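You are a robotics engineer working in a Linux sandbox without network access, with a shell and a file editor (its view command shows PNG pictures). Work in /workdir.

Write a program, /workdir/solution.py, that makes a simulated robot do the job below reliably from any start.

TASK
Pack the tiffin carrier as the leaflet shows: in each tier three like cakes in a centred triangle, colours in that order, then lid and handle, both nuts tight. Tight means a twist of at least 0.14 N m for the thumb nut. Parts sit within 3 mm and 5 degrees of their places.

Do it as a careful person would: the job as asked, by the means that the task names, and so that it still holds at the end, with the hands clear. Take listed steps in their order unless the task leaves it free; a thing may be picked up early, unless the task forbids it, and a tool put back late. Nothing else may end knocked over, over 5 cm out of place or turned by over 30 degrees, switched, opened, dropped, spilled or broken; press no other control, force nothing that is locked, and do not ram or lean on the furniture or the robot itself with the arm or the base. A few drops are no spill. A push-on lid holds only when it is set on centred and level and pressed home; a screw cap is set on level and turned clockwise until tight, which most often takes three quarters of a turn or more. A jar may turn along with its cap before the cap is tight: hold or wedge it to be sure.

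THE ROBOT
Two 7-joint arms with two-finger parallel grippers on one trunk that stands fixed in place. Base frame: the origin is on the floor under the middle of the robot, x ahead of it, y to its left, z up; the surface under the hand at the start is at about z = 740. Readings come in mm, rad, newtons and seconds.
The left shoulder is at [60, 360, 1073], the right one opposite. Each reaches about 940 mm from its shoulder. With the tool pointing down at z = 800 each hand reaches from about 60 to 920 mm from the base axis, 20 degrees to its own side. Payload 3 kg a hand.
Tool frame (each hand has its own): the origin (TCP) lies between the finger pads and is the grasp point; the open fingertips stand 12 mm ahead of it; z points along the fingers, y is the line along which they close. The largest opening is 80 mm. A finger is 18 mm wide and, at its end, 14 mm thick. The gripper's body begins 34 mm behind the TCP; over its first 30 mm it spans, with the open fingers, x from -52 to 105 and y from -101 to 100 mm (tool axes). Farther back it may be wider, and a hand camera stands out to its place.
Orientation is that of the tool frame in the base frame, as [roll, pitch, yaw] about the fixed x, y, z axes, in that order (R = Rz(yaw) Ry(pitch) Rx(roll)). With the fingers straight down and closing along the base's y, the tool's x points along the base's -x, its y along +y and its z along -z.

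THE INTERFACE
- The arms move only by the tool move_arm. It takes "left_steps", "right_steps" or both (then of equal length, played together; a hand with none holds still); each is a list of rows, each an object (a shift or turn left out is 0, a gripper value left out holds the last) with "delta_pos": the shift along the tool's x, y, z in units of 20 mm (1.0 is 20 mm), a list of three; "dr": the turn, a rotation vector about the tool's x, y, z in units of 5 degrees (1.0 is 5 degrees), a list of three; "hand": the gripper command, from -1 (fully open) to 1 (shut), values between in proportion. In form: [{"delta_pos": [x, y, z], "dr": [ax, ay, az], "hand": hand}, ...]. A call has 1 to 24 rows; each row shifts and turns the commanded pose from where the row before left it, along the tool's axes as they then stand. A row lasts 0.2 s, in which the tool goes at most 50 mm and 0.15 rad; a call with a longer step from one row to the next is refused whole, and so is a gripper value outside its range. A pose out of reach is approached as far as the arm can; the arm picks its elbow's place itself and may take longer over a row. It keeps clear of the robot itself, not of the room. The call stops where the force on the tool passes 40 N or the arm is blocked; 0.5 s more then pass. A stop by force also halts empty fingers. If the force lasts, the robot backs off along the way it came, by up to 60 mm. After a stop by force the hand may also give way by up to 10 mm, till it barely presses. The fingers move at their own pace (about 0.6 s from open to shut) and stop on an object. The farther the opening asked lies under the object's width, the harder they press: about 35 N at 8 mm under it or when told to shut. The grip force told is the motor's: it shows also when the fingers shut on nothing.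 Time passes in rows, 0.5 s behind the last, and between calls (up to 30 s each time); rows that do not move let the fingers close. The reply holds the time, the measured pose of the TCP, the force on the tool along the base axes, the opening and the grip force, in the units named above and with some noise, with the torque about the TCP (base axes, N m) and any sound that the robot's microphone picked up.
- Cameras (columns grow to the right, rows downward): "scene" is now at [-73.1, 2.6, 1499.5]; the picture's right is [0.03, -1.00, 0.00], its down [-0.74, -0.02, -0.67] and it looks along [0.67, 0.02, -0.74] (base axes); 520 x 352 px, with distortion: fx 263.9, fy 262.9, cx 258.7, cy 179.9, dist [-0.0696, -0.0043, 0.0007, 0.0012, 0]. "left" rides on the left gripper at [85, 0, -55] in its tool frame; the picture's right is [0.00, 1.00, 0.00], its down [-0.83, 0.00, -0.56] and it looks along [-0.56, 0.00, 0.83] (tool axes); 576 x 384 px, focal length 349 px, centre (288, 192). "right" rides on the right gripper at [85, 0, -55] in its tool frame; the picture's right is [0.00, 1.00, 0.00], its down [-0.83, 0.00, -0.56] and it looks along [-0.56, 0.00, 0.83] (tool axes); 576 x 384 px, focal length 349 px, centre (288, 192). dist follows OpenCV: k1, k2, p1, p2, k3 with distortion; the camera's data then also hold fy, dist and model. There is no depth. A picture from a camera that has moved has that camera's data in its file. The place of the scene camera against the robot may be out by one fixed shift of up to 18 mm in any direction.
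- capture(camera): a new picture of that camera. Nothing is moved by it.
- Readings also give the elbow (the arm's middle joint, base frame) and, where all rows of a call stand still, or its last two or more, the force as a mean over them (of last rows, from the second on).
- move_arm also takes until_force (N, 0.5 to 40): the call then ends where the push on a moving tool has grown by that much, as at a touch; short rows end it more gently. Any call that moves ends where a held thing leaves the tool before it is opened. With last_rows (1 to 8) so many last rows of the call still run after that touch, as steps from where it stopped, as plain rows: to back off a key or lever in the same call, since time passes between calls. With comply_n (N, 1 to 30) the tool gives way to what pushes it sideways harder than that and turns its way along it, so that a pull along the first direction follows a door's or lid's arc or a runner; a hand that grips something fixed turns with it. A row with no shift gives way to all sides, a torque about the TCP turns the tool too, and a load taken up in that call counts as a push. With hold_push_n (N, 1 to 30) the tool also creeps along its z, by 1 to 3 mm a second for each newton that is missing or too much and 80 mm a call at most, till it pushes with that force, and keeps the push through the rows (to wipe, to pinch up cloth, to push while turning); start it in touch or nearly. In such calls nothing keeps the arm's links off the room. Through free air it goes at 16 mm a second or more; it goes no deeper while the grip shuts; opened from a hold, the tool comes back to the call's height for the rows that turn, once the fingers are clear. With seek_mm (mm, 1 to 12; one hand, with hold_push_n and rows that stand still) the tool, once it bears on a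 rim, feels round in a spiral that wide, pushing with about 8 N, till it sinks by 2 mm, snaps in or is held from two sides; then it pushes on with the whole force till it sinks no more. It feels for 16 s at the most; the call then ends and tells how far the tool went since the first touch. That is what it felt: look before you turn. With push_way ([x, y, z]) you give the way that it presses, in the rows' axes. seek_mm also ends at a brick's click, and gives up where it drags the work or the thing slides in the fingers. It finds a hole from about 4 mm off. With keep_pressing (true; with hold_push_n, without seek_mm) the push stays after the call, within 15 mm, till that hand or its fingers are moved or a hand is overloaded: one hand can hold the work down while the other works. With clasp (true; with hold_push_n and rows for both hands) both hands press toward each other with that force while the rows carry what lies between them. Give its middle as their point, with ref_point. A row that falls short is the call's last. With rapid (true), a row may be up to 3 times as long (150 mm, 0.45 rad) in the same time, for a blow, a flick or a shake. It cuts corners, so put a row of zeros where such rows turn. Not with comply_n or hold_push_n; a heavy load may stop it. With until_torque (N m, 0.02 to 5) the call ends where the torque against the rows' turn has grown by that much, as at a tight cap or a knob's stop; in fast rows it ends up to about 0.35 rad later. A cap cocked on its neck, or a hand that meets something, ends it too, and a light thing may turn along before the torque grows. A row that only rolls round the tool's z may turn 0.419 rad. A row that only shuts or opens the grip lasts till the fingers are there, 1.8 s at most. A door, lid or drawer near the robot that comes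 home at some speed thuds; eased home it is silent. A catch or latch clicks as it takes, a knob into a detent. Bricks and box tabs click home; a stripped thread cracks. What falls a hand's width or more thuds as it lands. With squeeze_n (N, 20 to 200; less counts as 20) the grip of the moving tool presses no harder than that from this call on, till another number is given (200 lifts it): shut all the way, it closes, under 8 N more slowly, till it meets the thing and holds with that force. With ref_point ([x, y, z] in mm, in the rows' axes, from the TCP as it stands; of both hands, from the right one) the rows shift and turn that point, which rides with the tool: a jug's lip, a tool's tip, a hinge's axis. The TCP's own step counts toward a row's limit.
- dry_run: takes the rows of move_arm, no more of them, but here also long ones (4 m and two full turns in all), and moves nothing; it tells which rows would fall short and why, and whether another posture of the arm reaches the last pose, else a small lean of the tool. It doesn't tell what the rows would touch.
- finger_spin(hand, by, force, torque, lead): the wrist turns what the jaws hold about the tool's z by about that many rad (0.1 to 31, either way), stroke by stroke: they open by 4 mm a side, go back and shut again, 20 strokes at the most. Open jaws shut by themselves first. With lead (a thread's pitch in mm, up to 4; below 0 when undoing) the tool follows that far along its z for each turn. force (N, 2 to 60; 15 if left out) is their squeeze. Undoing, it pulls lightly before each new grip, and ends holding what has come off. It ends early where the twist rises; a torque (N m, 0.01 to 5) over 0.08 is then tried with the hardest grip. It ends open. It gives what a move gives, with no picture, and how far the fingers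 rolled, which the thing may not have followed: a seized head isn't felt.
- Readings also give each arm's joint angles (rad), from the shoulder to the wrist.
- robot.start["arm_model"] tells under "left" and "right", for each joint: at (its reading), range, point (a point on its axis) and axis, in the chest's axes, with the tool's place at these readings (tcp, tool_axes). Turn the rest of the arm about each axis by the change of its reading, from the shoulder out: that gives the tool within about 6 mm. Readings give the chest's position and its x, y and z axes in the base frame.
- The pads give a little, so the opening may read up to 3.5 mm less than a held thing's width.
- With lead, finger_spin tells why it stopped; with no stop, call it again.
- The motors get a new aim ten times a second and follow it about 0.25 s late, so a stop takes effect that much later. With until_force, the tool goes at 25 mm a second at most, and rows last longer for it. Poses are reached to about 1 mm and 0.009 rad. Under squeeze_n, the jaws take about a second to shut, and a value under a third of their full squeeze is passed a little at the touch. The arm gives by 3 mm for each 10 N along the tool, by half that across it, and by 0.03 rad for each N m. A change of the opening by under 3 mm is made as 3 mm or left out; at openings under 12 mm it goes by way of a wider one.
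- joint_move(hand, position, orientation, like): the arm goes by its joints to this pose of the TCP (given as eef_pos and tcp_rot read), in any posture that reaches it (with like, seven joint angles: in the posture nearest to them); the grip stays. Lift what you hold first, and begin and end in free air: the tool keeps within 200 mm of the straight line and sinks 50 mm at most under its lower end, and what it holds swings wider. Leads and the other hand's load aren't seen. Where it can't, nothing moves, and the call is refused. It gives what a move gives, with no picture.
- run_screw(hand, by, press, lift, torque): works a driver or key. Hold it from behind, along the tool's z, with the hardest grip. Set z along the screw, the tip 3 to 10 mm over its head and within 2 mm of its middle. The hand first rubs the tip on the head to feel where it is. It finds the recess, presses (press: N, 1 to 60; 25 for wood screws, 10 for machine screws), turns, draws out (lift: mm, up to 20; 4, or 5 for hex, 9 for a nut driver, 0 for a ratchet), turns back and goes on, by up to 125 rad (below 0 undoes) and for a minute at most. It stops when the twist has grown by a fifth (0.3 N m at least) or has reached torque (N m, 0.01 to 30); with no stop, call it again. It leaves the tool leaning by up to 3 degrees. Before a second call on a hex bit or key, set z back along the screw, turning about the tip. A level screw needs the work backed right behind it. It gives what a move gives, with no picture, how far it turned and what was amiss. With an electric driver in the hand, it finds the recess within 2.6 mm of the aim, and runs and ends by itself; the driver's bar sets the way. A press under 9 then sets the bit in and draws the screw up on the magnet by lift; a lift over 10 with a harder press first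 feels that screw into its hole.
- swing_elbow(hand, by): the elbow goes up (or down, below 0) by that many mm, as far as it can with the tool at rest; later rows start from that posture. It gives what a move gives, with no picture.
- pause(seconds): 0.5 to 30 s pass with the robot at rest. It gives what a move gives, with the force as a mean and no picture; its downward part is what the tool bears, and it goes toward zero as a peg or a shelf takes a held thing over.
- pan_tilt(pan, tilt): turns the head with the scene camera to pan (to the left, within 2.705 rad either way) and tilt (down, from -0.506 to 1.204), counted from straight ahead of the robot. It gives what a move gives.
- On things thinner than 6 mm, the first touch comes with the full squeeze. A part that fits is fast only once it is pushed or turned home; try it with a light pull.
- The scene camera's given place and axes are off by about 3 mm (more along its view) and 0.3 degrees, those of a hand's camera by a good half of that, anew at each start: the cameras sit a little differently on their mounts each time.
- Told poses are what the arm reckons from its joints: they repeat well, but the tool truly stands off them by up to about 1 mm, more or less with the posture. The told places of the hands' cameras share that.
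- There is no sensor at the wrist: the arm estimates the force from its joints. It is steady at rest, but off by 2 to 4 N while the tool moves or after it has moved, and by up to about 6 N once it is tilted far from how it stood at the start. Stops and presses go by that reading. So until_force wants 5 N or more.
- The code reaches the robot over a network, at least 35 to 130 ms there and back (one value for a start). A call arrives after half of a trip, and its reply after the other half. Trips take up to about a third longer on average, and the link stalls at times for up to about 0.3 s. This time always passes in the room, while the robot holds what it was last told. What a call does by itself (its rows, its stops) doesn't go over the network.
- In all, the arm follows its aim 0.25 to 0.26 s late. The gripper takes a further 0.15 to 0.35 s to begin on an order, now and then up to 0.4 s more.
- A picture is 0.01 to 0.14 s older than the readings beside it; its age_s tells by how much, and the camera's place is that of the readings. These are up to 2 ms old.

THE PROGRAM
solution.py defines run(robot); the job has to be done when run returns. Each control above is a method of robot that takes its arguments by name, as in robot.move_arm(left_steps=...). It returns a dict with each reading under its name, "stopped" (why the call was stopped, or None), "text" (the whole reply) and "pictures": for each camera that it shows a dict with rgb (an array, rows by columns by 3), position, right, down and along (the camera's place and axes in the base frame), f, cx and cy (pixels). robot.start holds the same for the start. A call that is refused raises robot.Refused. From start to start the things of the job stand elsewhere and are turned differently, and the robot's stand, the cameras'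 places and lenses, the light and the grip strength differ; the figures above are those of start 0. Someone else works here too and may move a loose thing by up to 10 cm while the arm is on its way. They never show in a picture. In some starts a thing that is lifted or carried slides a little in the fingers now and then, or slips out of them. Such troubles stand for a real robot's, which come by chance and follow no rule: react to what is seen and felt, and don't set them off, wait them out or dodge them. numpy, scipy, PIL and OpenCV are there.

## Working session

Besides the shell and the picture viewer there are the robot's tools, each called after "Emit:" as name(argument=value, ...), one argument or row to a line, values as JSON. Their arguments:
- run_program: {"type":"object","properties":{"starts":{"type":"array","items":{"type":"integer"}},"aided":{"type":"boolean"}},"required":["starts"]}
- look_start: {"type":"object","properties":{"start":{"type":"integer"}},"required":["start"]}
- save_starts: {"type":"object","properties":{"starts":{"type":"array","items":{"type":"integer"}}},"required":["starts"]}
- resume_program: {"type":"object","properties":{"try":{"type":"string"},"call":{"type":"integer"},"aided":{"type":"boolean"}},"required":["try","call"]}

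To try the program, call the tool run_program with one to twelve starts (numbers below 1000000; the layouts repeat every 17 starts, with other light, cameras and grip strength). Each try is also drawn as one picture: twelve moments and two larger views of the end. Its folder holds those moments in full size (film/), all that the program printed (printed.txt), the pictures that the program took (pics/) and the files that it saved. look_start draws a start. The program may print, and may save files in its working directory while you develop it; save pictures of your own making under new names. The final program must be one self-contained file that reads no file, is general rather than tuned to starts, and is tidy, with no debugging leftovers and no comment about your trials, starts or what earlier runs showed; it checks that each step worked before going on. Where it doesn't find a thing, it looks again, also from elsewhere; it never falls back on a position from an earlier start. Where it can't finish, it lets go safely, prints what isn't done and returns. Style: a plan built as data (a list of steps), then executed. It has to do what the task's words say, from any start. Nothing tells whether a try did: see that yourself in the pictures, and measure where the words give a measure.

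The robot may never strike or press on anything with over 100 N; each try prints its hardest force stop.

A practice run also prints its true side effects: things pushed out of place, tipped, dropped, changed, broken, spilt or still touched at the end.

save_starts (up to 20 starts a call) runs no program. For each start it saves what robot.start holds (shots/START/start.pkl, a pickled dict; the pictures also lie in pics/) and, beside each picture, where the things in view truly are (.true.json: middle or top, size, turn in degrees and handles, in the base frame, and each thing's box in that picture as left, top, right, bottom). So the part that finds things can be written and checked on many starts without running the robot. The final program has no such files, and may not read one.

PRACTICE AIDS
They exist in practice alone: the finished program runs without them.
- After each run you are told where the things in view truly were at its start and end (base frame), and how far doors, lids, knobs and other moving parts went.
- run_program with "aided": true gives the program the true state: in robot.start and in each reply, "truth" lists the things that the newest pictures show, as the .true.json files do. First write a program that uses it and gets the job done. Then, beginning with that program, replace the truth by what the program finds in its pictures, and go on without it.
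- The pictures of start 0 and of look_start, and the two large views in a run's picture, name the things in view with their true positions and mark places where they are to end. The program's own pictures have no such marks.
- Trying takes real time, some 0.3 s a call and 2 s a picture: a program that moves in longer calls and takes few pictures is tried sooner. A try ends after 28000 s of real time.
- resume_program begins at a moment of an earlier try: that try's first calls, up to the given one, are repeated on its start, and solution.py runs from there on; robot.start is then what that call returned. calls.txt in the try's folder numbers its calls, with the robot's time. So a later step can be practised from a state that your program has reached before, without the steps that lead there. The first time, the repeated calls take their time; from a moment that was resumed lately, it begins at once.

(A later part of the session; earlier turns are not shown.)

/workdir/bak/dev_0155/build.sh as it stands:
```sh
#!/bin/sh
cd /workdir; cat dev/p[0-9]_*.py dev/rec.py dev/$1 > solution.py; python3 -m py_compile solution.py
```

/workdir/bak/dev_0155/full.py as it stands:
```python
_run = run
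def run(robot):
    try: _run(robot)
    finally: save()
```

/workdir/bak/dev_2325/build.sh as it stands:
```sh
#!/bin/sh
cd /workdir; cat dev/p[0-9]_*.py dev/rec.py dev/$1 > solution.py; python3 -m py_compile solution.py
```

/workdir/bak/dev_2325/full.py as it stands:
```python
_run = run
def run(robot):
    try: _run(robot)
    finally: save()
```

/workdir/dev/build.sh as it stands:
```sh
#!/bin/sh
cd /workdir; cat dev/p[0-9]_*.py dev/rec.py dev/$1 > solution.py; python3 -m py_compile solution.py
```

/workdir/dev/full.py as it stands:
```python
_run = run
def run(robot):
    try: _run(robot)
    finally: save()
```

Emit:
resume_program(
  try="078_start139",
  call=1039,
)

```text
start 139: the program ran to its end; ended at 2384 s after 93 calls; force stops 0; side effects: none; picture: runs/079_start139/film.png
truly, at the start (base frame, mm): tiffin frame middle [761.0, 91.0, 830.0], turned -88.0 degrees; tiffin tier middle [811.0, 325.0, 763.0], turned 4.0 degrees; ang ku cake middle [525.0, -186.0, 751.0], turned -134.0 degrees; ang ku cake middle [540.0, -92.0, 754.0], turned 90.0 degrees; ang ku cake middle [609.0, -64.0, 757.0], turned 110.0 degrees; tiffin tier middle [850.0, -154.0, 763.0], turned -7.0 degrees; pandan cup cake middle [809.0, -271.0, 751.0], turned 151.0 degrees; pandan cup cake middle [872.0, 21.0, 751.0], turned -144.0 degrees; pandan cup cake middle [603.0, -175.0, 757.0], turned -107.0 degrees; tiffin tier middle [788.0, 557.0, 763.0], turned -101.0 degrees; apam cake middle [601.0, -343.0, 759.0], turned 25.0 degrees; apam cake middle [547.0, 71.0, 753.0], turned -128.0 degrees; apam cake middle [757.0, -377.0, 753.0], turned -94.0 degrees; tiffin lid middle [600.0, 304.0, 755.0], turned -79.0 degrees; tiffin handle middle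 [616.0, 95.0, 762.0], turned -89.0 degrees; thumb nut middle [898.0, 168.0, 747.0], turned 61.0 degrees
truly, at the end (base frame, mm): tiffin frame middle [623.0, 96.0, 830.0], turned -96.0 degrees; tiffin tier middle [622.0, 97.0, 771.0], turned -97.0 degrees; tiffin tier middle [622.0, 97.0, 813.0], turned -96.0 degrees; tiffin tier middle [623.0, 96.0, 855.0], turned -96.0 degrees; tiffin lid middle [623.0, 97.0, 889.0], turned -65.0 degrees; tiffin handle middle [622.0, 98.0, 926.0], turned -95.0 degrees; thumb nut middle [631.0, 175.0, 917.0], turned -116.0 degrees; thumb nut middle [614.0, 18.0, 917.0], turned -93.0 degrees
True
second thumb nut True
hands clear True
```

```bash
cd /workdir && sh dev/build.sh full.py && cp -r dev bak/dev_0300
```

```text
(no output)
```

Emit:
run_program(
  starts=[265,255,242,204,234,288,287,227,277,205,206,209],
)

```text
start 265: the program ran to its end; ended at 1809 s after 830 calls; force stops 0; side effects: none; picture: runs/080_start265/film.png
truly, at the start (base frame, mm): tiffin frame middle [690.0, 0.0, 830.0], turned -90.0 degrees; tiffin tier middle [732.0, 205.0, 763.0], turned -79.0 degrees; ang ku cake middle [488.0, 74.0, 751.0], turned 17.0 degrees; ang ku cake middle [483.0, -264.0, 755.0], turned 113.0 degrees; ang ku cake middle [711.0, -441.0, 751.0], turned 69.0 degrees; tiffin tier middle [853.0, -197.0, 763.0], turned 11.0 degrees; pandan cup cake middle [508.0, -1.0, 751.0], turned 67.0 degrees; pandan cup cake middle [556.0, -468.0, 751.0], turned 6.0 degrees; pandan cup cake middle [536.0, -358.0, 757.0], turned 92.0 degrees; tiffin tier middle [617.0, 417.0, 763.0], turned 172.0 degrees; apam cake middle [604.0, -130.0, 759.0], turned -117.0 degrees; apam cake middle [585.0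, -231.0, 759.0], turned 79.0 degrees; apam cake middle [491.0, -100.0, 753.0], turned 76.0 degrees; tiffin lid middle [537.0, 181.0, 755.0], turned -87.0 degrees; tiffin handle middle [582.0, 7.0, 762.0], turned -81.0 degrees; thumb nut middle [836.0, 373.0, 747.0], turned 163.0 degrees
truly, at the end (base frame, mm): tiffin frame middle [689.0, -1.0, 830.0], turned -91.0 degrees; tiffin tier middle [690.0, -2.0, 771.0], turned -90.0 degrees; tiffin tier middle [689.0, -1.0, 813.0], turned 89.0 degrees; tiffin tier middle [689.0, -2.0, 855.0], turned 89.0 degrees; tiffin lid middle [689.0, -1.0, 889.0], turned -88.0 degrees; tiffin handle middle [689.0, -1.0, 926.0], turned -90.0 degrees; thumb nut middle [690.0, 78.0, 917.0], turned 112.0 degrees; thumb nut middle [688.0, -80.0, 917.0], turned -116.0 degrees
The carrier is packed.

start 255: the program ran to its end; ended at 1754 s after 792 calls; force stops 0; side effects: none; picture: runs/080_start255/film.png
truly, at the start (base frame, mm): tiffin frame middle [643.0, 101.0, 830.0], turned -92.0 degrees; tiffin tier middle [695.0, 310.0, 763.0], turned -78.0 degrees; ang ku cake middle [422.0, 40.0, 751.0], turned -162.0 degrees; ang ku cake middle [785.0, -260.0, 751.0], turned -114.0 degrees; ang ku cake middle [414.0, -215.0, 751.0], turned -58.0 degrees; tiffin tier middle [718.0, -114.0, 763.0], turned -94.0 degrees; pandan cup cake middle [573.0, -229.0, 757.0], turned -112.0 degrees; pandan cup cake middle [417.0, -133.0, 751.0], turned 4.0 degrees; pandan cup cake middle [685.0, -339.0, 751.0], turned 87.0 degrees; tiffin tier middle [828.0, 552.0, 763.0], turned -171.0 degrees; apam cake middle [416.0, 145.0, 753.0], turned 149.0 degrees; apam cake middle [716.0, -273.0, 753.0], turned 84.0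 degrees; apam cake middle [537.0, -60.0, 759.0], turned -111.0 degrees; tiffin lid middle [493.0, 315.0, 755.0], turned -117.0 degrees; tiffin handle middle [503.0, 94.0, 762.0], turned -110.0 degrees; thumb nut middle [859.0, 350.0, 747.0], turned 42.0 degrees
truly, at the end (base frame, mm): tiffin frame middle [644.0, 100.0, 830.0], turned -92.0 degrees; tiffin tier middle [645.0, 101.0, 771.0], turned -92.0 degrees; tiffin tier middle [645.0, 101.0, 813.0], turned -92.0 degrees; tiffin tier middle [644.0, 100.0, 855.0], turned 88.0 degrees; tiffin lid middle [645.0, 101.0, 889.0], turned -139.0 degrees; tiffin handle middle [645.0, 100.0, 926.0], turned -92.0 degrees; thumb nut middle [642.0, 21.0, 917.0], turned -56.0 degrees; thumb nut middle [647.0, 179.0, 917.0], turned 96.0 degrees
The carrier is packed.

start 242: the program ran to its end; ended at 2059 s after 933 calls; force stops 0; side effects: none; picture: runs/080_start242/film.png
truly, at the start (base frame, mm): tiffin frame middle [676.0, -6.0, 830.0], turned -89.0 degrees; tiffin tier middle [721.0, 197.0, 763.0], turned -84.0 degrees; ang ku cake middle [503.0, 63.0, 751.0], turned 6.0 degrees; ang ku cake middle [603.0, -373.0, 757.0], turned 85.0 degrees; ang ku cake middle [514.0, -457.0, 755.0], turned 28.0 degrees; tiffin tier middle [750.0, -215.0, 763.0], turned -98.0 degrees; pandan cup cake middle [854.0, -466.0, 751.0], turned -83.0 degrees; pandan cup cake middle [833.0, 16.0, 751.0], turned 0.0 degrees; pandan cup cake middle [469.0, -381.0, 751.0], turned -46.0 degrees; tiffin tier middle [596.0, 472.0, 763.0], turned 117.0 degrees; apam cake middle [891.0, -298.0, 753.0], turned 83.0 degrees; apam cake middle [556.0, -272.0, 759.0], turned -90.0 degrees; apam cake middle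 [646.0, -501.0, 753.0], turned 157.0 degrees; tiffin lid middle [548.0, 224.0, 755.0], turned 78.0 degrees; tiffin handle middle [569.0, 37.0, 762.0], turned -80.0 degrees; thumb nut middle [895.0, 336.0, 747.0], turned 43.0 degrees
truly, at the end (base frame, mm): tiffin frame middle [555.0, -3.0, 830.0], turned -91.0 degrees; tiffin tier middle [556.0, -2.0, 771.0], turned -91.0 degrees; tiffin tier middle [556.0, -3.0, 813.0], turned -91.0 degrees; tiffin tier middle [556.0, -2.0, 855.0], turned 89.0 degrees; tiffin lid middle [556.0, -1.0, 889.0], turned 58.0 degrees; tiffin handle middle [556.0, -2.0, 926.0], turned -90.0 degrees; thumb nut middle [554.0, -82.0, 917.0], turned -36.0 degrees; thumb nut middle [556.0, 76.0, 917.0], turned 26.0 degrees
The carrier is packed.

start 204: the program ran to its end; ended at 3133 s after 1601 calls; force stops 0; side effects: none; picture: runs/080_start204/film.png
truly, at the start (base frame, mm): tiffin frame middle [643.0, 101.0, 830.0], turned -92.0 degrees; tiffin tier middle [695.0, 310.0, 763.0], turned -78.0 degrees; ang ku cake middle [422.0, 40.0, 751.0], turned -162.0 degrees; ang ku cake middle [785.0, -260.0, 751.0], turned -114.0 degrees; ang ku cake middle [414.0, -215.0, 751.0], turned -58.0 degrees; tiffin tier middle [718.0, -113.0, 763.0], turned -94.0 degrees; pandan cup cake middle [573.0, -229.0, 757.0], turned -112.0 degrees; pandan cup cake middle [417.0, -132.0, 751.0], turned 4.0 degrees; pandan cup cake middle [685.0, -339.0, 751.0], turned 87.0 degrees; tiffin tier middle [828.0, 552.0, 763.0], turned -171.0 degrees; apam cake middle [416.0, 145.0, 753.0], turned 149.0 degrees; apam cake middle [717.0, -273.0, 753.0], turned 84.0 degrees; apam cake middle [537.0, -60.0, 759.0], turned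 -111.0 degrees; tiffin lid middle [493.0, 315.0, 755.0], turned -117.0 degrees; tiffin handle middle [503.0, 95.0, 762.0], turned -110.0 degrees; thumb nut middle [859.0, 350.0, 747.0], turned 42.0 degrees
truly, at the end (base frame, mm): tiffin frame middle [642.0, 103.0, 830.0], turned -93.0 degrees; tiffin tier middle [642.0, 103.0, 771.0], turned -93.0 degrees; tiffin tier middle [643.0, 104.0, 813.0], turned -93.0 degrees; tiffin tier middle [642.0, 104.0, 855.0], turned 87.0 degrees; tiffin lid middle [643.0, 104.0, 889.0], turned -140.0 degrees; tiffin handle middle [643.0, 104.0, 926.0], turned -93.0 degrees; thumb nut middle [606.0, 172.0, 753.0], turned -86.0 degrees; thumb nut middle [645.0, 182.0, 917.0], turned 151.0 degrees
first thumb nut: the right arm stopped short: stopped in row 4 (right hand): the held thing left the tool; the commanded pose is now the measured one
second thumb nut: the left arm stopped short: stopped in row 6 (left hand): the held thing left the tool; the commanded pose is now the measured one
second thumb nut: not found: thumb nut
second thumb nut: not found: thumb nut
second thumb nut: not found: thumb nut
second thumb nut: not found: thumb nut
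second thumb nut: not found: thumb nut
second thumb nut: not found: thumb nut
second thumb nut: not found: thumb nut
second thumb nut: not found: thumb nut
second thumb nut: not found: thumb nut
Not done: second thumb nut

start 234: the program ran to its end; ended at 1890 s after 863 calls; force stops 2, the hardest at 40 N; side effects: none; picture: runs/080_start234/film.png
truly, at the start (base frame, mm): tiffin frame middle [750.0, 130.0, 830.0], turned -178.0 degrees; tiffin tier middle [781.0, 324.0, 763.0], turned -85.0 degrees; ang ku cake middle [482.0, 74.0, 751.0], turned 177.0 degrees; ang ku cake middle [627.0, -106.0, 757.0], turned -165.0 degrees; ang ku cake middle [679.0, -290.0, 751.0], turned -51.0 degrees; tiffin tier middle [761.0, -131.0, 763.0], turned -98.0 degrees; pandan cup cake middle [679.0, 17.0, 751.0], turned -172.0 degrees; pandan cup cake middle [490.0, 148.0, 751.0], turned 47.0 degrees; pandan cup cake middle [846.0, -340.0, 751.0], turned 103.0 degrees; tiffin tier middle [612.0, 557.0, 763.0], turned -134.0 degrees; apam cake middle [554.0, -46.0, 759.0], turned -139.0 degrees; apam cake middle [450.0, -292.0, 753.0], turned 45.0 degrees; apam cake middle [523.0, -326.0, 759.0], turned -106.0 degrees; tiffin lid middle [586.0, 341.0, 755.0], turned 33.0 degrees; tiffin handle middle [586.0, 143.0, 762.0], turned -75.0 degrees; thumb nut middle [772.0, 552.0, 747.0], turned -30.0 degrees
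truly, at the end (base frame, mm): tiffin frame middle [613.0, 130.0, 830.0], turned -152.0 degrees; tiffin tier middle [612.0, 130.0, 771.0], turned 28.0 degrees; tiffin tier middle [613.0, 130.0, 813.0], turned -152.0 degrees; tiffin tier middle [612.0, 131.0, 855.0], turned 28.0 degrees; tiffin lid middle [612.0, 131.0, 889.0], turned 1.0 degrees; tiffin handle middle [613.0, 130.0, 926.0], turned -151.0 degrees; thumb nut middle [682.0, 167.0, 917.0], turned -132.0 degrees; thumb nut middle [543.0, 93.0, 917.0], turned -127.0 degrees
stand the frame within reach: the left arm stopped short: stopped in row 3 (left hand): the force on the tool passed its limit at 40 N (the readings are from after the stop); the commanded pose is now the measured one
The carrier is packed.

start 288: the program ran to its end; ended at 1910 s after 861 calls; force stops 0; side effects: none; picture: runs/080_start288/film.png
truly, at the start (base frame, mm): tiffin frame middle [602.0, 39.0, 830.0], turned -86.0 degrees; tiffin tier middle [655.0, 278.0, 763.0], turned -113.0 degrees; ang ku cake middle [737.0, -30.0, 751.0], turned -54.0 degrees; ang ku cake middle [518.0, -226.0, 757.0], turned 19.0 degrees; ang ku cake middle [545.0, -499.0, 751.0], turned -48.0 degrees; tiffin tier middle [685.0, -176.0, 763.0], turned 104.0 degrees; pandan cup cake middle [537.0, -290.0, 757.0], turned 164.0 degrees; pandan cup cake middle [612.0, -407.0, 751.0], turned 73.0 degrees; pandan cup cake middle [474.0, -79.0, 757.0], turned 119.0 degrees; tiffin tier middle [435.0, 445.0, 763.0], turned 15.0 degrees; apam cake middle [398.0, -397.0, 757.0], turned 41.0 degrees; apam cake middle [376.0, -63.0, 753.0], turned -58.0 degrees; apam cake middle [656.0, -332.0, 753.0], turned 41.0 degrees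; tiffin lid middle [474.0, 246.0, 755.0], turned -88.0 degrees; tiffin handle middle [445.0, 67.0, 762.0], turned 50.0 degrees; thumb nut middle [813.0, 286.0, 747.0], turned -99.0 degrees
truly, at the end (base frame, mm): tiffin frame middle [582.0, 37.0, 830.0], turned -89.0 degrees; tiffin tier middle [581.0, 36.0, 771.0], turned -89.0 degrees; tiffin tier middle [582.0, 36.0, 813.0], turned 91.0 degrees; tiffin tier middle [582.0, 36.0, 855.0], turned -89.0 degrees; tiffin lid middle [582.0, 37.0, 889.0], turned -107.0 degrees; tiffin handle middle [582.0, 36.0, 926.0], turned 92.0 degrees; thumb nut middle [584.0, -42.0, 917.0], turned -158.0 degrees; thumb nut middle [580.0, 116.0, 917.0], turned 41.0 degrees
The carrier is packed.

start 287: the program ran to its end; ended at 2102 s after 964 calls; force stops 0; side effects: none; picture: runs/080_start287/film.png
truly, at the start (base frame, mm): tiffin frame middle [740.0, 0.0, 830.0], turned -90.0 degrees; tiffin tier middle [823.0, 195.0, 763.0], turned 165.0 degrees; ang ku cake middle [860.0, -105.0, 751.0], turned 153.0 degrees; ang ku cake middle [544.0, -36.0, 751.0], turned -144.0 degrees; ang ku cake middle [529.0, -129.0, 751.0], turned -88.0 degrees; tiffin tier middle [838.0, -274.0, 763.0], turned -98.0 degrees; pandan cup cake middle [772.0, -140.0, 751.0], turned 100.0 degrees; pandan cup cake middle [590.0, -449.0, 756.0], turned -21.0 degrees; pandan cup cake middle [708.0, -458.0, 754.0], turned -119.0 degrees; tiffin tier middle [713.0, 437.0, 763.0], turned -42.0 degrees; apam cake middle [661.0, -163.0, 759.0], turned -55.0 degrees; apam cake middle [518.0, -194.0, 753.0], turned 67.0 degrees; apam cake middle [657.0, -282.0, 759.0], turned 88.0 degrees; tiffin lid middle [604.0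, 230.0, 755.0], turned -91.0 degrees; tiffin handle middle [624.0, 51.0, 762.0], turned -77.0 degrees; thumb nut middle [874.0, 340.0, 747.0], turned -157.0 degrees
truly, at the end (base frame, mm): tiffin frame middle [680.0, 41.0, 830.0], turned -91.0 degrees; tiffin tier middle [680.0, 41.0, 771.0], turned 88.0 degrees; tiffin tier middle [681.0, 41.0, 813.0], turned -91.0 degrees; tiffin tier middle [681.0, 40.0, 855.0], turned -91.0 degrees; tiffin lid middle [681.0, 40.0, 889.0], turned -103.0 degrees; tiffin handle middle [681.0, 41.0, 926.0], turned -91.0 degrees; thumb nut middle [679.0, -38.0, 917.0], turned 158.0 degrees; thumb nut middle [682.0, 120.0, 917.0], turned 112.0 degrees
The carrier is packed.

start 227: the program ran to its end; ended at 2373 s after 1089 calls; force stops 0; side effects: none; picture: runs/080_start227/film.png
truly, at the start (base frame, mm): tiffin frame middle [697.0, 47.0, 830.0], turned -15.0 degrees; tiffin tier middle [778.0, 249.0, 763.0], turned -85.0 degrees; ang ku cake middle [472.0, -281.0, 751.0], turned 85.0 degrees; ang ku cake middle [477.0, -194.0, 751.0], turned -178.0 degrees; ang ku cake middle [753.0, -340.0, 751.0], turned -171.0 degrees; tiffin tier middle [811.0, -171.0, 763.0], turned 91.0 degrees; pandan cup cake middle [598.0, -254.0, 757.0], turned -48.0 degrees; pandan cup cake middle [646.0, -341.0, 757.0], turned 156.0 degrees; pandan cup cake middle [670.0, -444.0, 756.0], turned -56.0 degrees; tiffin tier middle [627.0, 471.0, 763.0], turned 109.0 degrees; apam cake middle [512.0, -54.0, 753.0], turned 126.0 degrees; apam cake middle [498.0, 87.0, 753.0], turned 56.0 degrees; apam cake middle [574.0, -389.0, 759.0], turned -99.0 degrees; tiffin lid middle [566.0, 250.0, 755.0], turned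 -69.0 degrees; tiffin handle middle [565.0, 55.0, 762.0], turned -90.0 degrees; thumb nut middle [877.0, 469.0, 747.0], turned -176.0 degrees
truly, at the end (base frame, mm): tiffin frame middle [676.0, 49.0, 830.0], turned -60.0 degrees; tiffin tier middle [676.0, 48.0, 771.0], turned -60.0 degrees; tiffin tier middle [675.0, 48.0, 813.0], turned 120.0 degrees; tiffin tier middle [676.0, 48.0, 855.0], turned 120.0 degrees; tiffin lid middle [675.0, 49.0, 889.0], turned -89.0 degrees; tiffin handle middle [675.0, 48.0, 926.0], turned 121.0 degrees; thumb nut middle [716.0, -19.0, 917.0], turned 137.0 degrees; thumb nut middle [636.0, 117.0, 917.0], turned -18.0 degrees
pink tier onto the rods: the right arm stopped short: stopped in row 4 (right hand): the held thing left the tool; the commanded pose is now the measured one
second thumb nut: the thumb nut is not down on the handle
second thumb nut: the thumb nut is not down on the handle
second thumb nut: the thumb nut is not down on the handle
second thumb nut: the thumb nut is not down on the handle
The carrier is packed.

start 277: the program ran to its end; ended at 1858 s after 828 calls; force stops 0; side effects: none; picture: runs/080_start277/film.png
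truly, at the start (base frame, mm): tiffin frame middle [653.0, 120.0, 830.0], turned 180.0 degrees; tiffin tier middle [726.0, 321.0, 763.0], turned -86.0 degrees; ang ku cake middle [667.0, -325.0, 751.0], turned 134.0 degrees; ang ku cake middle [448.0, 138.0, 751.0], turned -92.0 degrees; ang ku cake middle [447.0, 30.0, 751.0], turned -4.0 degrees; tiffin tier middle [829.0, -245.0, 763.0], turned -66.0 degrees; pandan cup cake middle [530.0, -311.0, 757.0], turned 79.0 degrees; pandan cup cake middle [466.0, -322.0, 757.0], turned 115.0 degrees; pandan cup cake middle [554.0, -185.0, 757.0], turned 33.0 degrees; tiffin tier middle [606.0, 537.0, 763.0], turned -172.0 degrees; apam cake middle [648.0, -403.0, 753.0], turned 129.0 degrees; apam cake middle [410.0, -140.0, 753.0], turned -100.0 degrees; apam cake middle [571.0, -26.0, 759.0], turned -141.0 degrees; tiffin lid middle [534.0, 345.0, 755.0], turned -70.0 degrees; tiffin handle middle [517.0, 118.0, 762.0], turned -91.0 degrees; thumb nut middle [766.0, 497.0, 747.0], turned -115.0 degrees
truly, at the end (base frame, mm): tiffin frame middle [612.0, 121.0, 830.0], turned 177.0 degrees; tiffin tier middle [612.0, 121.0, 771.0], turned 177.0 degrees; tiffin tier middle [613.0, 122.0, 813.0], turned 177.0 degrees; tiffin tier middle [613.0, 121.0, 855.0], turned 177.0 degrees; tiffin lid middle [613.0, 121.0, 889.0], turned -93.0 degrees; tiffin handle middle [612.0, 120.0, 926.0], turned -3.0 degrees; thumb nut middle [533.0, 125.0, 917.0], turned -84.0 degrees; thumb nut middle [691.0, 118.0, 917.0], turned 72.0 degrees
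The carrier is packed.

start 205: the program ran to its end; ended at 1844 s after 809 calls; force stops 0; side effects: none; picture: runs/080_start205/film.png
truly, at the start (base frame, mm): tiffin frame middle [671.0, 48.0, 830.0], turned -77.0 degrees; tiffin tier middle [686.0, 250.0, 763.0], turned 178.0 degrees; ang ku cake middle [559.0, -221.0, 757.0], turned -50.0 degrees; ang ku cake middle [836.0, -362.0, 751.0], turned -113.0 degrees; ang ku cake middle [713.0, -333.0, 751.0], turned -42.0 degrees; tiffin tier middle [726.0, -187.0, 763.0], turned 30.0 degrees; pandan cup cake middle [485.0, -227.0, 757.0], turned -2.0 degrees; pandan cup cake middle [798.0, -46.0, 751.0], turned -70.0 degrees; pandan cup cake middle [467.0, -339.0, 757.0], turned 141.0 degrees; tiffin tier middle [739.0, 509.0, 763.0], turned -29.0 degrees; apam cake middle [462.0, 119.0, 753.0], turned 110.0 degrees; apam cake middle [512.0, -457.0, 753.0], turned 128.0 degrees; apam cake middle [719.0, -426.0, 753.0], turned -77.0 degrees; tiffin lid middle [502.0, 284.0, 755.0], turned -81.0 degrees; tiffin handle middle [528.0, 42.0, 762.0], turned -82.0 degrees; thumb nut middle [735.0, 348.0, 747.0], turned 106.0 degrees
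truly, at the end (base frame, mm): tiffin frame middle [629.0, 89.0, 830.0], turned -77.0 degrees; tiffin tier middle [628.0, 89.0, 771.0], turned 103.0 degrees; tiffin tier middle [629.0, 90.0, 813.0], turned 103.0 degrees; tiffin tier middle [629.0, 88.0, 855.0], turned -77.0 degrees; tiffin lid middle [629.0, 88.0, 889.0], turned -107.0 degrees; tiffin handle middle [629.0, 90.0, 926.0], turned -77.0 degrees; thumb nut middle [610.0, 166.0, 917.0], turned 80.0 degrees; thumb nut middle [647.0, 12.0, 917.0], turned 50.0 degrees
The carrier is packed.

start 206: the program ran to its end; ended at 2024 s after 941 calls; force stops 0; side effects: none; picture: runs/080_start206/film.png
truly, at the start (base frame, mm): tiffin frame middle [677.0, -11.0, 830.0], turned -90.0 degrees; tiffin tier middle [809.0, 202.0, 763.0], turned -93.0 degrees; ang ku cake middle [820.0, -49.0, 751.0], turned 128.0 degrees; ang ku cake middle [586.0, -247.0, 757.0], turned 162.0 degrees; ang ku cake middle [466.0, -213.0, 751.0], turned -148.0 degrees; tiffin tier middle [835.0, -278.0, 763.0], turned 91.0 degrees; pandan cup cake middle [715.0, -227.0, 751.0], turned 158.0 degrees; pandan cup cake middle [704.0, -154.0, 751.0], turned -8.0 degrees; pandan cup cake middle [479.0, -372.0, 751.0], turned 136.0 degrees; tiffin tier middle [573.0, 405.0, 763.0], turned -34.0 degrees; apam cake middle [494.0, -12.0, 753.0], turned 30.0 degrees; apam cake middle [832.0, -447.0, 753.0], turned 44.0 degrees; apam cake middle [574.0, -354.0, 759.0], turned -90.0 degrees; tiffin lid middle [579.0, 209.0, 755.0], turned -80.0 degrees; tiffin handle middle [579.0, -13.0, 762.0], turned -93.0 degrees; thumb nut middle [863.0, 337.0, 747.0], turned 151.0 degrees
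truly, at the end (base frame, mm): tiffin frame middle [616.0, 10.0, 830.0], turned -90.0 degrees; tiffin tier middle [616.0, 9.0, 771.0], turned -91.0 degrees; tiffin tier middle [616.0, 11.0, 813.0], turned 89.0 degrees; tiffin tier middle [616.0, 10.0, 855.0], turned -90.0 degrees; tiffin lid middle [617.0, 10.0, 889.0], turned -100.0 degrees; tiffin handle middle [616.0, 11.0, 926.0], turned -90.0 degrees; thumb nut middle [615.0, -69.0, 917.0], turned 93.0 degrees; thumb nut middle [616.0, 89.0, 917.0], turned -23.0 degrees
second thumb nut: the left arm stopped short: stopped in row 4 (left hand): the held thing left the tool; the commanded pose is now the measured one
The carrier is packed.

start 209: the program ran to its end; ended at 1907 s after 860 calls; force stops 2, the hardest at 40 N; side effects: none; picture: runs/080_start209/film.png
truly, at the start (base frame, mm): tiffin frame middle [653.0, 120.0, 830.0], turned 180.0 degrees; tiffin tier middle [726.0, 321.0, 763.0], turned -86.0 degrees; ang ku cake middle [668.0, -325.0, 751.0], turned 134.0 degrees; ang ku cake middle [448.0, 138.0, 751.0], turned -92.0 degrees; ang ku cake middle [447.0, 30.0, 751.0], turned -4.0 degrees; tiffin tier middle [829.0, -245.0, 763.0], turned -66.0 degrees; pandan cup cake middle [530.0, -311.0, 757.0], turned 79.0 degrees; pandan cup cake middle [466.0, -322.0, 757.0], turned 115.0 degrees; pandan cup cake middle [554.0, -185.0, 757.0], turned 33.0 degrees; tiffin tier middle [606.0, 537.0, 763.0], turned -172.0 degrees; apam cake middle [648.0, -403.0, 753.0], turned 129.0 degrees; apam cake middle [410.0, -139.0, 753.0], turned -100.0 degrees; apam cake middle [571.0, -26.0, 759.0], turned -141.0 degrees; tiffin lid middle [534.0, 345.0, 755.0], turned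 -70.0 degrees; tiffin handle middle [517.0, 118.0, 762.0], turned -91.0 degrees; thumb nut middle [766.0, 498.0, 747.0], turned -115.0 degrees
truly, at the end (base frame, mm): tiffin frame middle [641.0, 120.0, 830.0], turned 156.0 degrees; tiffin tier middle [641.0, 119.0, 771.0], turned -24.0 degrees; tiffin tier middle [642.0, 120.0, 813.0], turned -24.0 degrees; tiffin tier middle [641.0, 119.0, 855.0], turned 156.0 degrees; tiffin lid middle [642.0, 119.0, 889.0], turned -95.0 degrees; tiffin handle middle [641.0, 118.0, 926.0], turned 156.0 degrees; thumb nut middle [569.0, 152.0, 917.0], turned -134.0 degrees; thumb nut middle [713.0, 88.0, 917.0], turned -15.0 degrees
stand the frame within reach: the right arm stopped short: stopped in row 2 (right hand): the force on the tool passed its limit at 40 N (the readings are from after the stop); the commanded pose is now the measured one
stand the frame within reach: the right fingers stopped: stopped in row 1 (right hand): the force on the tool passed its limit at 40 N (the readings are from after the stop); the commanded pose is now the measured one
The carrier is packed.
```

```bash
cd /workdir; for r in 234 209; do echo == $r; grep -n -B6 -A3 "passed its limit" runs/080_start$r/log.txt | sed 's/<[a-z]* joints allow[^>]*>//' | cut -c1-250; grep -B3 -A1 TROUBLE runs/080_start$r/notes.txt | cut -c1-200; done
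```

```text
== 234
45-[20] 134.8 l move_arm n15   -> [731.2 126.9 959.4] h 11.6 t 18.1 F [-0.6  1.9  2.8] M [-0.24 -0.33  0.16] gap 80.0 grip 0.1  
46-[21] 137.0 l move_arm n4   -> [727.9 189.2 857.2] h 21.2 t 14.1 F [-0.9  2.2  3.5] M [-0.36 -0.36  0.07] gap 80.0 grip 0.1  
47-[21] 138.2 l move_arm n3   -> [726.8 189.2 811.7] h 21.7 t 13.8 F [-0.8  1.5  3.1] M [-0.32 -0.33  0.25] gap 80.0 grip 0.1  
48-[21] 140.2 l move_arm n2 [24.0]  -> [726.7 189.2 811.7] h 21.7 t 13.7 F [-0.4  1.5  3. ] M [-0.33 -0.31  0.26] gap 24.3 grip 0.1  
49-[22] 141.9 l move_arm n4   -> [727.5 189.1 791.2] h 21.7 t 13.8 F [-1.   1.1  1.8] M [-0.24 -0.43  0.15] gap 24.3 grip 0.0  
50-[22] 144.5 l move_arm n10  {'until_force': 8} -> [727.7 188.8 764.9] h 21.2 t 13.9 F [-1.4  1.1  2.5] M [-0.22 -0.35  0.26] gap 24.3 grip 0.0  
51:[22] 146.2 l move_arm n5  {'until_force': 6} -> [728.5 188.9 762. ] h 21.7 t 13.8 F [-0.8  0.6  1.2] M [-0.37 -0.23  0.24] gap 24.3 grip 0.0 stopped in row 5 (left hand): the force on the tool passed its limit at 40 N (the readings are from after 
52-[22] 147.5 l move_arm n2 [0.0]  -> [728.6 189.2 761.9] h 22.0 t 13.8 F [-1.2  1.3  1.4] M [-0.33 -0.31  0.35] gap 4.2 grip 25.0   <stops so far: 1, the hardest at 40 N>
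53-[22] 148.5 l move_arm n2   -> [728.7 189.2 761.9] h 21.9 t 13.8 F [-0.8  1.5  1.3] M [-0.35 -0.24  0.37] gap 4.2 grip 24.7   <stops so far: 1, the hardest at 40 N>
54-[22] 149.9 l move_arm n4   -> [705.1 186.8 761.8] h 27.5 t 13.8 F [-1.4  2.4  3.2] M [-0.44 -0.32  0.34] gap 4.2 grip 25.0   <stops so far: 1, the hardest at 40 N>
55-[22] 151.3 l move_arm n4   -> [682.6 183.9 761.9] h 33.4 t 13.8 F [-1.1  1.3  3.6] M [-0.18 -0.3   0.35] gap 4.2 grip 25.1   <stops so far: 1, the hardest at 40 N>
56-[22] 152.8 l move_arm n4   -> [660.3 181.  761.9] h 38.8 t 13.8 F [0.9 2.2 1.5] M [-0.2  -0.34  0.25] gap 4.2 grip 25.0   <stops so far: 1, the hardest at 40 N>
57-[22] 154.2 l move_arm n4   -> [638.  176.5 762. ] h 44.3 t 13.8 F [1.1 3.2 2. ] M [-0.27 -0.33  0.27] gap 4.2 grip 24.9   <stops so far: 1, the hardest at 40 N>
58-[22] 155.6 l move_arm n4   -> [615.3 171.8 761.9] h 50.1 t 14.0 F [-0.3  2.8  1.5] M [-0.36 -0.1   0.18] gap 4.2 grip 25.3   <stops so far: 1, the hardest at 40 N>
59:[22] 156.8 l move_arm n4   -> [604.2 169.4 762. ] h 53.4 t 13.9 F [-2.6  1.3  2.1] M [-0.31 -0.24  0.1 ] gap 4.2 grip 24.8 stopped in row 3 (left hand): the force on the tool passed its limit at 40 N (the readings are from after the   <stops so fa
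60-[22] 158.0 l move_arm n2 [13.2]  -> [604.6 169.3 762.2] h 53.3 t 13.9 F [-1.7  0.6  1.5] M [-0.11 -0.2   0.19] gap 13.1 grip 0.1   <stops so far: 2, the hardest at 40 N>
61-[22] 159.2 l move_arm n3   -> [604.3 169.2 809.2] h 53.3 t 13.9 F [-1.6  2.5  0.8] M [-0.35 -0.17  0.1 ] gap 13.1 grip 0.1   <stops so far: 2, the hardest at 40 N>
62-[22] 162.6 l move_arm n14   -> [ 449.8  520.4 1110.1] h 0.1 t 0.1 F [0.1 1.9 1.5] M [-0.45 -0.1   0.19] gap 13.1 grip 0.0   <stops so far: 2, the hardest at 40 N>
        frame [750.99 130.41 740.15] yaw 1.3 in hand [-17.76 -63.72  69.22] tilt 0.2 sup 0.90/222
[22] 148s l taken gap 4.2 grip 25.0 Fz 1.4 frame [750.92 130.4  740.  ] yaw 1.4 in hand [ -3.89 -62.92  21.49] tilt 0.1 sup 0.95/1230
        9.25
TROUBLE 156.8 the left arm stopped short: stopped in row 3 (left hand): the force on the tool passed its limit at 40 N (the readings are from after the stop); the commanded pose is now the measured on
[32] 209s l under gap 24.1 grip 0.1 Fz 1.5 frame [653.32 130.72 740.  ] yaw 31.7 in hand [-18.43 -62.43  70.33] tilt 0.1 sup 0.91/1064
== 209
32-[19] 113.2 r move_arm n2   -> [608.5  76.1 765.3] h -225.0 t 13.8 F [ 1.2 -0.6  1.3] M [0.07 0.26 0.2 ] gap 24.0 grip 0.1  
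33-[19] 115.0 r move_arm n6  {'until_force': 6} -> [608.6  77.  762.6] h -224.9 t 14.1 F [ 0.7 -0.9  4.9] M [ 0.07  0.04 -0.02] gap 23.8 grip 0.1  
34-[19] 116.3 r move_arm n2 [0.0]  -> [609.   76.3 762.6] h -225.1 t 14.1 F [-0.1 -1.   5.2] M [-0.07  0.13 -0.12] gap 3.1 grip 25.9  
35-[19] 117.3 r move_arm n2   -> [609.   76.3 762.6] h -225.1 t 14.1 F [-0.2 -0.8  5.3] M [-0.04  0.14 -0.12] gap 3.1 grip 26.0  
36-[19] 118.9 r move_arm n5   -> [595.9  85.7 762.7] h -236.5 t 14.0 F [ 4.8 -2.4  3.8] M [ 0.28  0.18 -0.06] gap 3.1 grip 26.2  
37-[19] 120.5 r move_arm n5   -> [585.5  96.1 762.7] h -247.6 t 14.0 F [ 4.  -3.1  5.2] M [0.28 0.13 0.18] gap 3.1 grip 26.0  
38:[19] 121.4 r move_arm n5   -> [584.3  96.7 762.7] h -248.0 t 13.9 F [ 0.1 -0.9  2.4] M [ 0.07 -0.08 -0.09] gap 3.1 grip 26.3 stopped in row 2 (right hand): the force on the tool passed its limit at 40 N (the readings are from after the  <stops so 
39:[19] 122.3 r move_arm n2 [12.1]  -> [584.9  96.6 762.8] h -248.1 t 13.9 F [3.6 0.3 1.5] M [0.09 0.3  0.03] gap 3.7 grip 0.3 stopped in row 1 (right hand): the force on the tool passed its limit at 40 N (the readings are from after the  <stops so f
40-[19] 123.9 r move_arm n5   -> [584.7  96.7 884.3] h -248.1 t 13.9 F [ 1.6  0.7 -1.1] M [-0.07  0.26 -0.2 ] gap 3.3 grip 0.0   <stops so far: 2, the hardest at 40 N>
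41-[19] 128.1 r move_arm n18   -> [ 450.9 -520.6 1108.7] h 0.3 t 0.0 F [ 0.3 -0.5  0.1] M [ 0.07  0.23 -0.19] gap 3.3 grip 0.1   <stops so far: 2, the hardest at 40 N>
42-[19] 129.1 l move_arm n2 [80.0]  -> [ 449.3  518.6 1110.2] h 0.1 t 0.2 F [ 1.2  0.1 -0.2] M [ 0.02  0.25 -0.11] gap 80.1 grip 0.0   <stops so far: 2, the hardest at 40 N>
        frame [652.84 121.09 740.84] yaw 0.1 in hand [ 17.72 -62.85  68.89] tilt 0.0 sup 0.99/194
[19] 116s r taken gap 3.1 grip 25.9 Fz 5.2 frame [652.93 120.95 740.  ] yaw -0.1 in hand [  4.91 -62.55  22.29] tilt 0.0 sup 0.96/2501
        7.08
TROUBLE 121.4 the right arm stopped short: stopped in row 2 (right hand): the force on the tool passed its limit at 40 N (the readings are from after the stop); the commanded pose is now the measured 
TROUBLE 122.3 the right fingers stopped: stopped in row 1 (right hand): the force on the tool passed its limit at 40 N (the readings are from after the stop); the commanded pose is now the measured on
[32] 193s l mount gap 80.1 grip 0.1 Fz 0.7 [-2.66 -0.25 -0.71  0.12  0.07 -0.31]
```

```bash
cd /workdir && grep -o "stops so far: [0-9]*, the hardest at [0-9]* N" runs/*/log.txt | sort -u | awk -F: '{a[$1]=$3} END{for(k in a) print k, a[k]}' | sort; cat tmp/t104.py | head -30; for b in 067 068 071 078 080; do python3 tmp/t104.py $b; done 2>&1 | cut -c1-200
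```

```text
runs/032_start3/log.txt  1, the hardest at 40 N
runs/034_start3/log.txt  1, the hardest at 40 N
runs/035_start3/log.txt  1, the hardest at 40 N
runs/036_start3/log.txt  1, the hardest at 40 N
runs/037_start3/log.txt  1, the hardest at 40 N
runs/038_start3/log.txt  1, the hardest at 40 N
runs/039_start3/log.txt  1, the hardest at 40 N
runs/040_start3/log.txt  1, the hardest at 40 N
runs/041_start3/log.txt  1, the hardest at 40 N
runs/042_start3/log.txt  1, the hardest at 40 N
runs/043_start3/log.txt  1, the hardest at 40 N
runs/055_start37/log.txt  1, the hardest at 40 N
runs/058_start54/log.txt  1, the hardest at 40 N
runs/059_start55/log.txt  1, the hardest at 40 N
runs/059_start71/log.txt  1, the hardest at 40 N
runs/064_start103/log.txt  1, the hardest at 40 N
runs/064_start105/log.txt  2, the hardest at 40 N
runs/067_start120/log.txt  1, the hardest at 40 N
runs/068_start128/log.txt  1, the hardest at 40 N
runs/068_start134/log.txt  1, the hardest at 40 N
runs/080_start209/log.txt  2, the hardest at 40 N
runs/080_start234/log.txt  2, the hardest at 40 N
import glob,re,sys
for d in sorted(glob.glob('/workdir/runs/%s*_start*'%sys.argv[1])):
    L=open(d+'/log.txt').read().split('\n')
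    P=lambda l:[float(x) for x in re.search(r'-> \[\s*(\S+)\s+(\S+)\s+(\S+?)\s*\] h (\S+) t (\S+) F \[\s*(\S+)\s+(\S+)\s+(\S+?)\s*\].* gap (\S+) grip (\S+)',l).groups()]
    for i,l in enumerate(L):
        if 'n2 [0.0]' in l and 758<P(l)[2]<766 and P(l)[8]<8:
            j=i+1
            while P(L[j])[2]<770 and 0.5<P(L[j])[8]<8: j+=1
            S=[P(x) for x in L[i:j]]; a,b=S[0],S[-1]
            print(d[-12:],'lean %2.0f z %.1f..%.1f gap %.1f->%.1f grip %.0f moved %3.0f turn %3.0f Fzmax %.1f'%(a[4],a[2],max(s[2] for s in S),a[8],b[8],a[9],((a[0]-b[0])**2+(a[1]-b[1])**2)**.5,(b[3]-a[3]+180)%360-180,max(s[7] for s in S)),'SLIP' if P(L[j])[8]<0.5 else '')
067_start111 lean  0 z 761.3..762.6 gap 4.5->4.5 grip 22 moved  54 turn  45 Fzmax 1.2 
067_start111 lean  0 z 760.8..762.1 gap 4.2->4.2 grip 22 moved 128 turn  -0 Fzmax 1.3 
067_start113 lean  0 z 761.0..761.8 gap 4.2->4.2 grip 35 moved  19 turn   0 Fzmax 0.8 
067_start114 lean 14 z 763.4..764.4 gap 2.7->2.7 grip 35 moved 106 turn   0 Fzmax 1.6 
067_start115 lean 14 z 763.4..763.4 gap 3.8->3.8 grip 34 moved   0 turn   0 Fzmax -0.4 SLIP
067_start115 lean 14 z 763.6..765.1 gap 3.8->3.5 grip 33 moved  47 turn  13 Fzmax 1.4 SLIP
067_start115 lean 14 z 763.3..765.9 gap 4.1->2.9 grip 33 moved  80 turn   0 Fzmax 15.0 
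067_start115 lean 14 z 763.1..765.6 gap 4.1->2.9 grip 33 moved  20 turn   0 Fzmax 2.8 
067_start116 lean  0 z 761.9..762.7 gap 4.1->4.1 grip 44 moved  43 turn   0 Fzmax 0.6 
067_start117 lean  0 z 761.4..762.4 gap 4.2->4.2 grip 38 moved  72 turn  -0 Fzmax 0.4 
067_start118 lean  0 z 761.1..761.1 gap 4.2->4.2 grip 43 moved  19 turn  -0 Fzmax 0.6 
067_start120 lean  0 z 761.1..762.0 gap 4.2->4.2 grip 38 moved  55 turn  -0 Fzmax 0.1 
067_start121 lean  0 z 761.5..762.9 gap 4.2->4.2 grip 29 moved  64 turn  -0 Fzmax 0.2 
067_start122 lean  0 z 761.3..762.6 gap 4.1->3.8 grip 32 moved  82 turn -45 Fzmax 0.3 
067_start122 lean  1 z 760.3..761.3 gap 4.1->4.1 grip 32 moved 102 turn   0 Fzmax 0.2 
067_start122 lean  0 z 761.4..762.5 gap 4.3->4.1 grip 32 moved  77 turn  90 Fzmax -0.5 
067_start122 lean  0 z 761.0..762.3 gap 4.3->4.1 grip 32 moved 171 turn -90 Fzmax 2.7 
068_start123 lean  0 z 761.6..762.4 gap 4.2->4.4 grip 22 moved 120 turn  -0 Fzmax 1.5 
068_start124 lean 14 z 761.4..762.4 gap 4.2->4.2 grip 26 moved  64 turn  45 Fzmax 1.0 
068_start125 lean  0 z 761.2..761.3 gap 4.2->3.8 grip 38 moved  61 turn -45 Fzmax 1.1 
068_start126 lean 14 z 762.2..762.3 gap 3.9->3.8 grip 44 moved  45 turn  -0 Fzmax 0.7 
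068_start128 lean  0 z 761.0..761.6 gap 4.3->4.3 grip 22 moved  40 turn  45 Fzmax -0.1 
068_start128 lean  0 z 760.8..761.6 gap 4.3->4.2 grip 22 moved 106 turn -45 Fzmax 0.3 
068_start131 lean 14 z 762.6..763.8 gap 2.9->2.9 grip 40 moved 106 turn   0 Fzmax 0.6 
068_start132 lean 14 z 762.0..762.2 gap 4.0->3.8 grip 27 moved  94 turn -45 Fzmax 1.7 
068_start133 lean  0 z 761.3..761.3 gap 4.2->4.2 grip 38 moved  41 turn   0 Fzmax 0.8 
068_start134 lean  0 z 761.9..762.0 gap 4.0->4.2 grip 41 moved  77 turn -45 Fzmax 3.3 
071_start135 lean  0 z 760.7..760.9 gap 4.3->4.3 grip 24 moved  19 turn   0 Fzmax -0.3 
071_start137 lean  0 z 761.9..762.0 gap 4.2->4.1 grip 35 moved  56 turn  -0 Fzmax 0.9 
071_start138 lean  0 z 760.7..761.1 gap 4.1->4.1 grip 38 moved  63 turn  -0 Fzmax 3.5 
071_start140 lean  0 z 761.7..762.0 gap 4.3->4.3 grip 23 moved 121 turn  -0 Fzmax 2.6 
071_start141 lean 13 z 762.6..762.6 gap 3.1->2.9 grip 26 moved  41 turn   0 Fzmax 3.5 
071_start145 lean  0 z 761.9..762.4 gap 4.2->4.2 grip 32 moved  54 turn  45 Fzmax -1.5 
071_start145 lean  0 z 761.5..761.7 gap 4.2->4.2 grip 32 moved 129 turn   0 Fzmax 0.0 
071_start147 lean  0 z 761.8..762.7 gap 4.3->4.3 grip 27 moved  40 turn   0 Fzmax 1.1 
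071_start149 lean  0 z 760.9..761.4 gap 2.9->2.9 grip 40 moved 165 turn  45 Fzmax 1.7 
071_start150 lean  0 z 761.2..761.4 gap 4.1->4.3 grip 30 moved  40 turn   0 Fzmax -0.4 
071_start151 lean  0 z 761.5..762.8 gap 4.1->4.1 grip 38 moved  72 turn   0 Fzmax -0.1 
078_start139 lean  0 z 762.1..762.8 gap 3.8->3.8 grip 43 moved 122 turn  -0 Fzmax 0.5 
078_start139 lean  0 z 761.1..761.9 gap 3.8->3.8 grip 43 moved 102 turn   0 Fzmax 1.8 
078_start139 lean  0 z 761.4..761.8 gap 3.8->3.8 grip 43 moved  56 turn  44 Fzmax 0.1 
078_start139 lean  0 z 760.5..760.9 gap 4.2->3.8 grip 44 moved 150 turn -90 Fzmax 3.1 
078_start254 lean  0 z 761.8..761.8 gap 4.0->4.0 grip 40 moved  19 turn  -0 Fzmax 1.9 
078_start256 lean  0 z 762.0..762.3 gap 4.3->4.1 grip 41 moved  57 turn   0 Fzmax 0.7 
078_start277 lean 14 z 762.1..762.1 gap 4.2->3.4 grip 31 moved  40 turn   0 Fzmax 2.1 
078_start281 lean  0 z 761.4..762.1 gap 4.0->4.0 grip 40 moved  42 turn  45 Fzmax 1.7 
078_start281 lean  0 z 760.9..761.1 gap 4.2->4.0 grip 40 moved 109 turn -45 Fzmax 3.6 
078_start284 lean 14 z 761.9..762.0 gap 3.0->2.9 grip 38 moved 105 turn  -0 Fzmax 2.9 
078_start298 lean  0 z 761.1..761.6 gap 4.4->4.2 grip 20 moved  54 turn  45 Fzmax 1.2 
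078_start298 lean  0 z 761.7..762.0 gap 4.4->4.4 grip 20 moved 128 turn  -0 Fzmax 2.4 
080_start205 lean  0 z 761.9..761.9 gap 4.2->3.8 grip 34 moved  56 turn   0 Fzmax 1.8 
080_start206 lean  0 z 761.5..761.8 gap 4.1->4.1 grip 28 moved  63 turn   0 Fzmax 0.2 
080_start209 lean 14 z 762.6..762.8 gap 3.1->3.7 grip 26 moved  32 turn -23 Fzmax 5.3 
080_start227 lean  0 z 761.7..762.1 gap 4.2->3.9 grip 34 moved  62 turn -45 Fzmax -0.1 
080_start234 lean 14 z 761.9..762.0 gap 4.2->4.2 grip 25 moved 126 turn  31 Fzmax 3.6 
080_start234 lean 14 z 761.9..762.1 gap 4.4->4.4 grip 25 moved  41 turn   0 Fzmax 6.1 
080_start242 lean  0 z 761.1..761.5 gap 4.3->4.3 grip 33 moved 118 turn  -0 Fzmax 2.3 
080_start277 lean 14 z 762.1..762.2 gap 3.0->2.7 grip 32 moved  41 turn  -0 Fzmax 2.3 
080_start287 lean  1 z 761.8..762.4 gap 4.4->4.4 grip 21 moved  72 turn   0 Fzmax 1.6 
080_start288 lean  0 z 761.5..761.5 gap 4.1->4.1 grip 30 moved  19 turn   0 Fzmax -1.4 
```

```bash
cd /workdir && n=$(grep -n "not down" runs/080_start227/notes.txt | head -1 | cut -d: -f1); sed -n "$((n-34)),\$p" runs/080_start227/notes.txt | grep -v "^        None" | cut -c1-170 | awk '/stroke/{printf "%s %s; ", $2,$NF; next} /the twist at/{printf "STALL "; next} {print}' | grep -v "carrier gap\|^        lid\|^        handle \[[^]]*\] yaw [-0-9.]*  tilt"
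```

```text
1732s 1.99; 1745s 1.99; 1757s 1.99; 1769s 1.99; 1781s 1.99; 1794s 1.99; 1806s 1.99; 1818s 1.99; 1830s 1.99; 1842s 1.99; 1854s 1.99; 1867s 1.99; 1879s 1.99; 1891s 1.99; 1909s 0.38; STALL 1922s 0.04; STALL [171] 1934s r nut gap 39.0 grip 0.0 Fz -0.1 thumb nut [715.81 -18.8  910.99] yaw -57.8 in hand [ 0.8   0.88 59.71] tilt 0.3 sup 0.97/148
        handle [675.67  50.27 902.88] yaw -58.4 in hand [-40.07 -67.78  67.7 ] tilt 0.9 sup 0.80/268
TROUBLE 1933.7 the thumb nut is not down on the handle
[185] 2003s r nut gap 43.8 grip 0.0 Fz -1.5 thumb nut [715.79 -18.84 910.93] yaw -57.7 in hand [ 2.67 -1.38 60.35] tilt 0.4 sup 0.97/148
        handle [674.72  51.58 902.98] yaw -58.3 in hand [-40.79 -70.32  68.56] tilt 0.7 sup 0.81/259
2021s 0.04; STALL 2035s 0.04; STALL [187] 2044s r nut gap 39.9 grip 0.0 Fz -0.2 thumb nut [715.65 -19.04 910.91] yaw -57.7 in hand [ 0.15 -0.09 60.79] tilt 0.3 sup 0.98/149
        handle [672.24  50.95 902.71] yaw -58.6 in hand [-45.   -68.99  68.74] tilt 0.3 sup 0.72/235
TROUBLE 2044.3 the thumb nut is not down on the handle
[201] 2110s r nut gap 44.1 grip 0.1 Fz 1.3 thumb nut [715.61 -18.88 910.99] yaw -57.7 in hand [-2.1  -2.18 61.09] tilt 0.3 sup 0.97/148
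        handle [671.83  52.09 902.77] yaw -58.7 in hand [-48.54 -71.48  68.96] tilt 0.8 sup 0.78/249
2128s 0.04; STALL 2141s 0.04; STALL [203] 2151s r nut gap 40.2 grip 0.1 Fz -0.7 thumb nut [715.48 -19.33 910.89] yaw -57.7 in hand [-1.04  0.46 59.81] tilt 0.3 sup 0.96/146
        handle [671.6   51.93 902.67] yaw -59.1 in hand [-47.91 -68.88  67.95] tilt 0.6 sup 0.77/244
TROUBLE 2150.6 the thumb nut is not down on the handle
[217] 2221s r nut gap 44.1 grip 0.0 Fz -0.1 thumb nut [715.33 -19.06 910.28] yaw -57.5 in hand [-3.13 -4.41 60.79] tilt 0.0 sup 0.97/148
        handle [674.19  50.18 904.1 ] yaw -59.2 in hand [-47.39 -71.75  66.61] tilt 1.1 sup 0.86/280
2238s 0.04; STALL 2251s 0.04; STALL [219] 2260s r nut gap 40.2 grip 0.0 Fz -0.1 thumb nut [715.4  -19.41 910.94] yaw -57.5 in hand [ 0.15  0.69 58.86] tilt 0.1 sup 0.95/144
        handle [672.2   50.86 902.74] yaw -59.2 in hand [-46.05 -67.65  67.03] tilt 0.8 sup 0.75/243
TROUBLE 2260.1 the thumb nut is not down on the handle
[233] 2326s r nut gap 44.1 grip 0.0 Fz 0.3 thumb nut [715.48 -19.08 910.89] yaw -57.4 in hand [-1.9  -3.54 60.99] tilt 0.1 sup 0.99/150
        handle [671.99  51.8  902.68] yaw -59.2 in hand [-48.82 -72.26  68.65] tilt 1.1 sup 0.76/240
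2344s 0.04; STALL 2357s 0.04; STALL [235] 2366s r nut gap 39.9 grip 0.0 Fz 1.3 thumb nut [715.68 -19.   910.34] yaw -57.4 in hand [-0.04 -0.13 60.76] tilt 0.1 sup 0.98/149
        handle [674.56  50.04 904.05] yaw -59.4 in hand [-44.3  -67.22  66.72] tilt 1.6 sup 0.85/275
```

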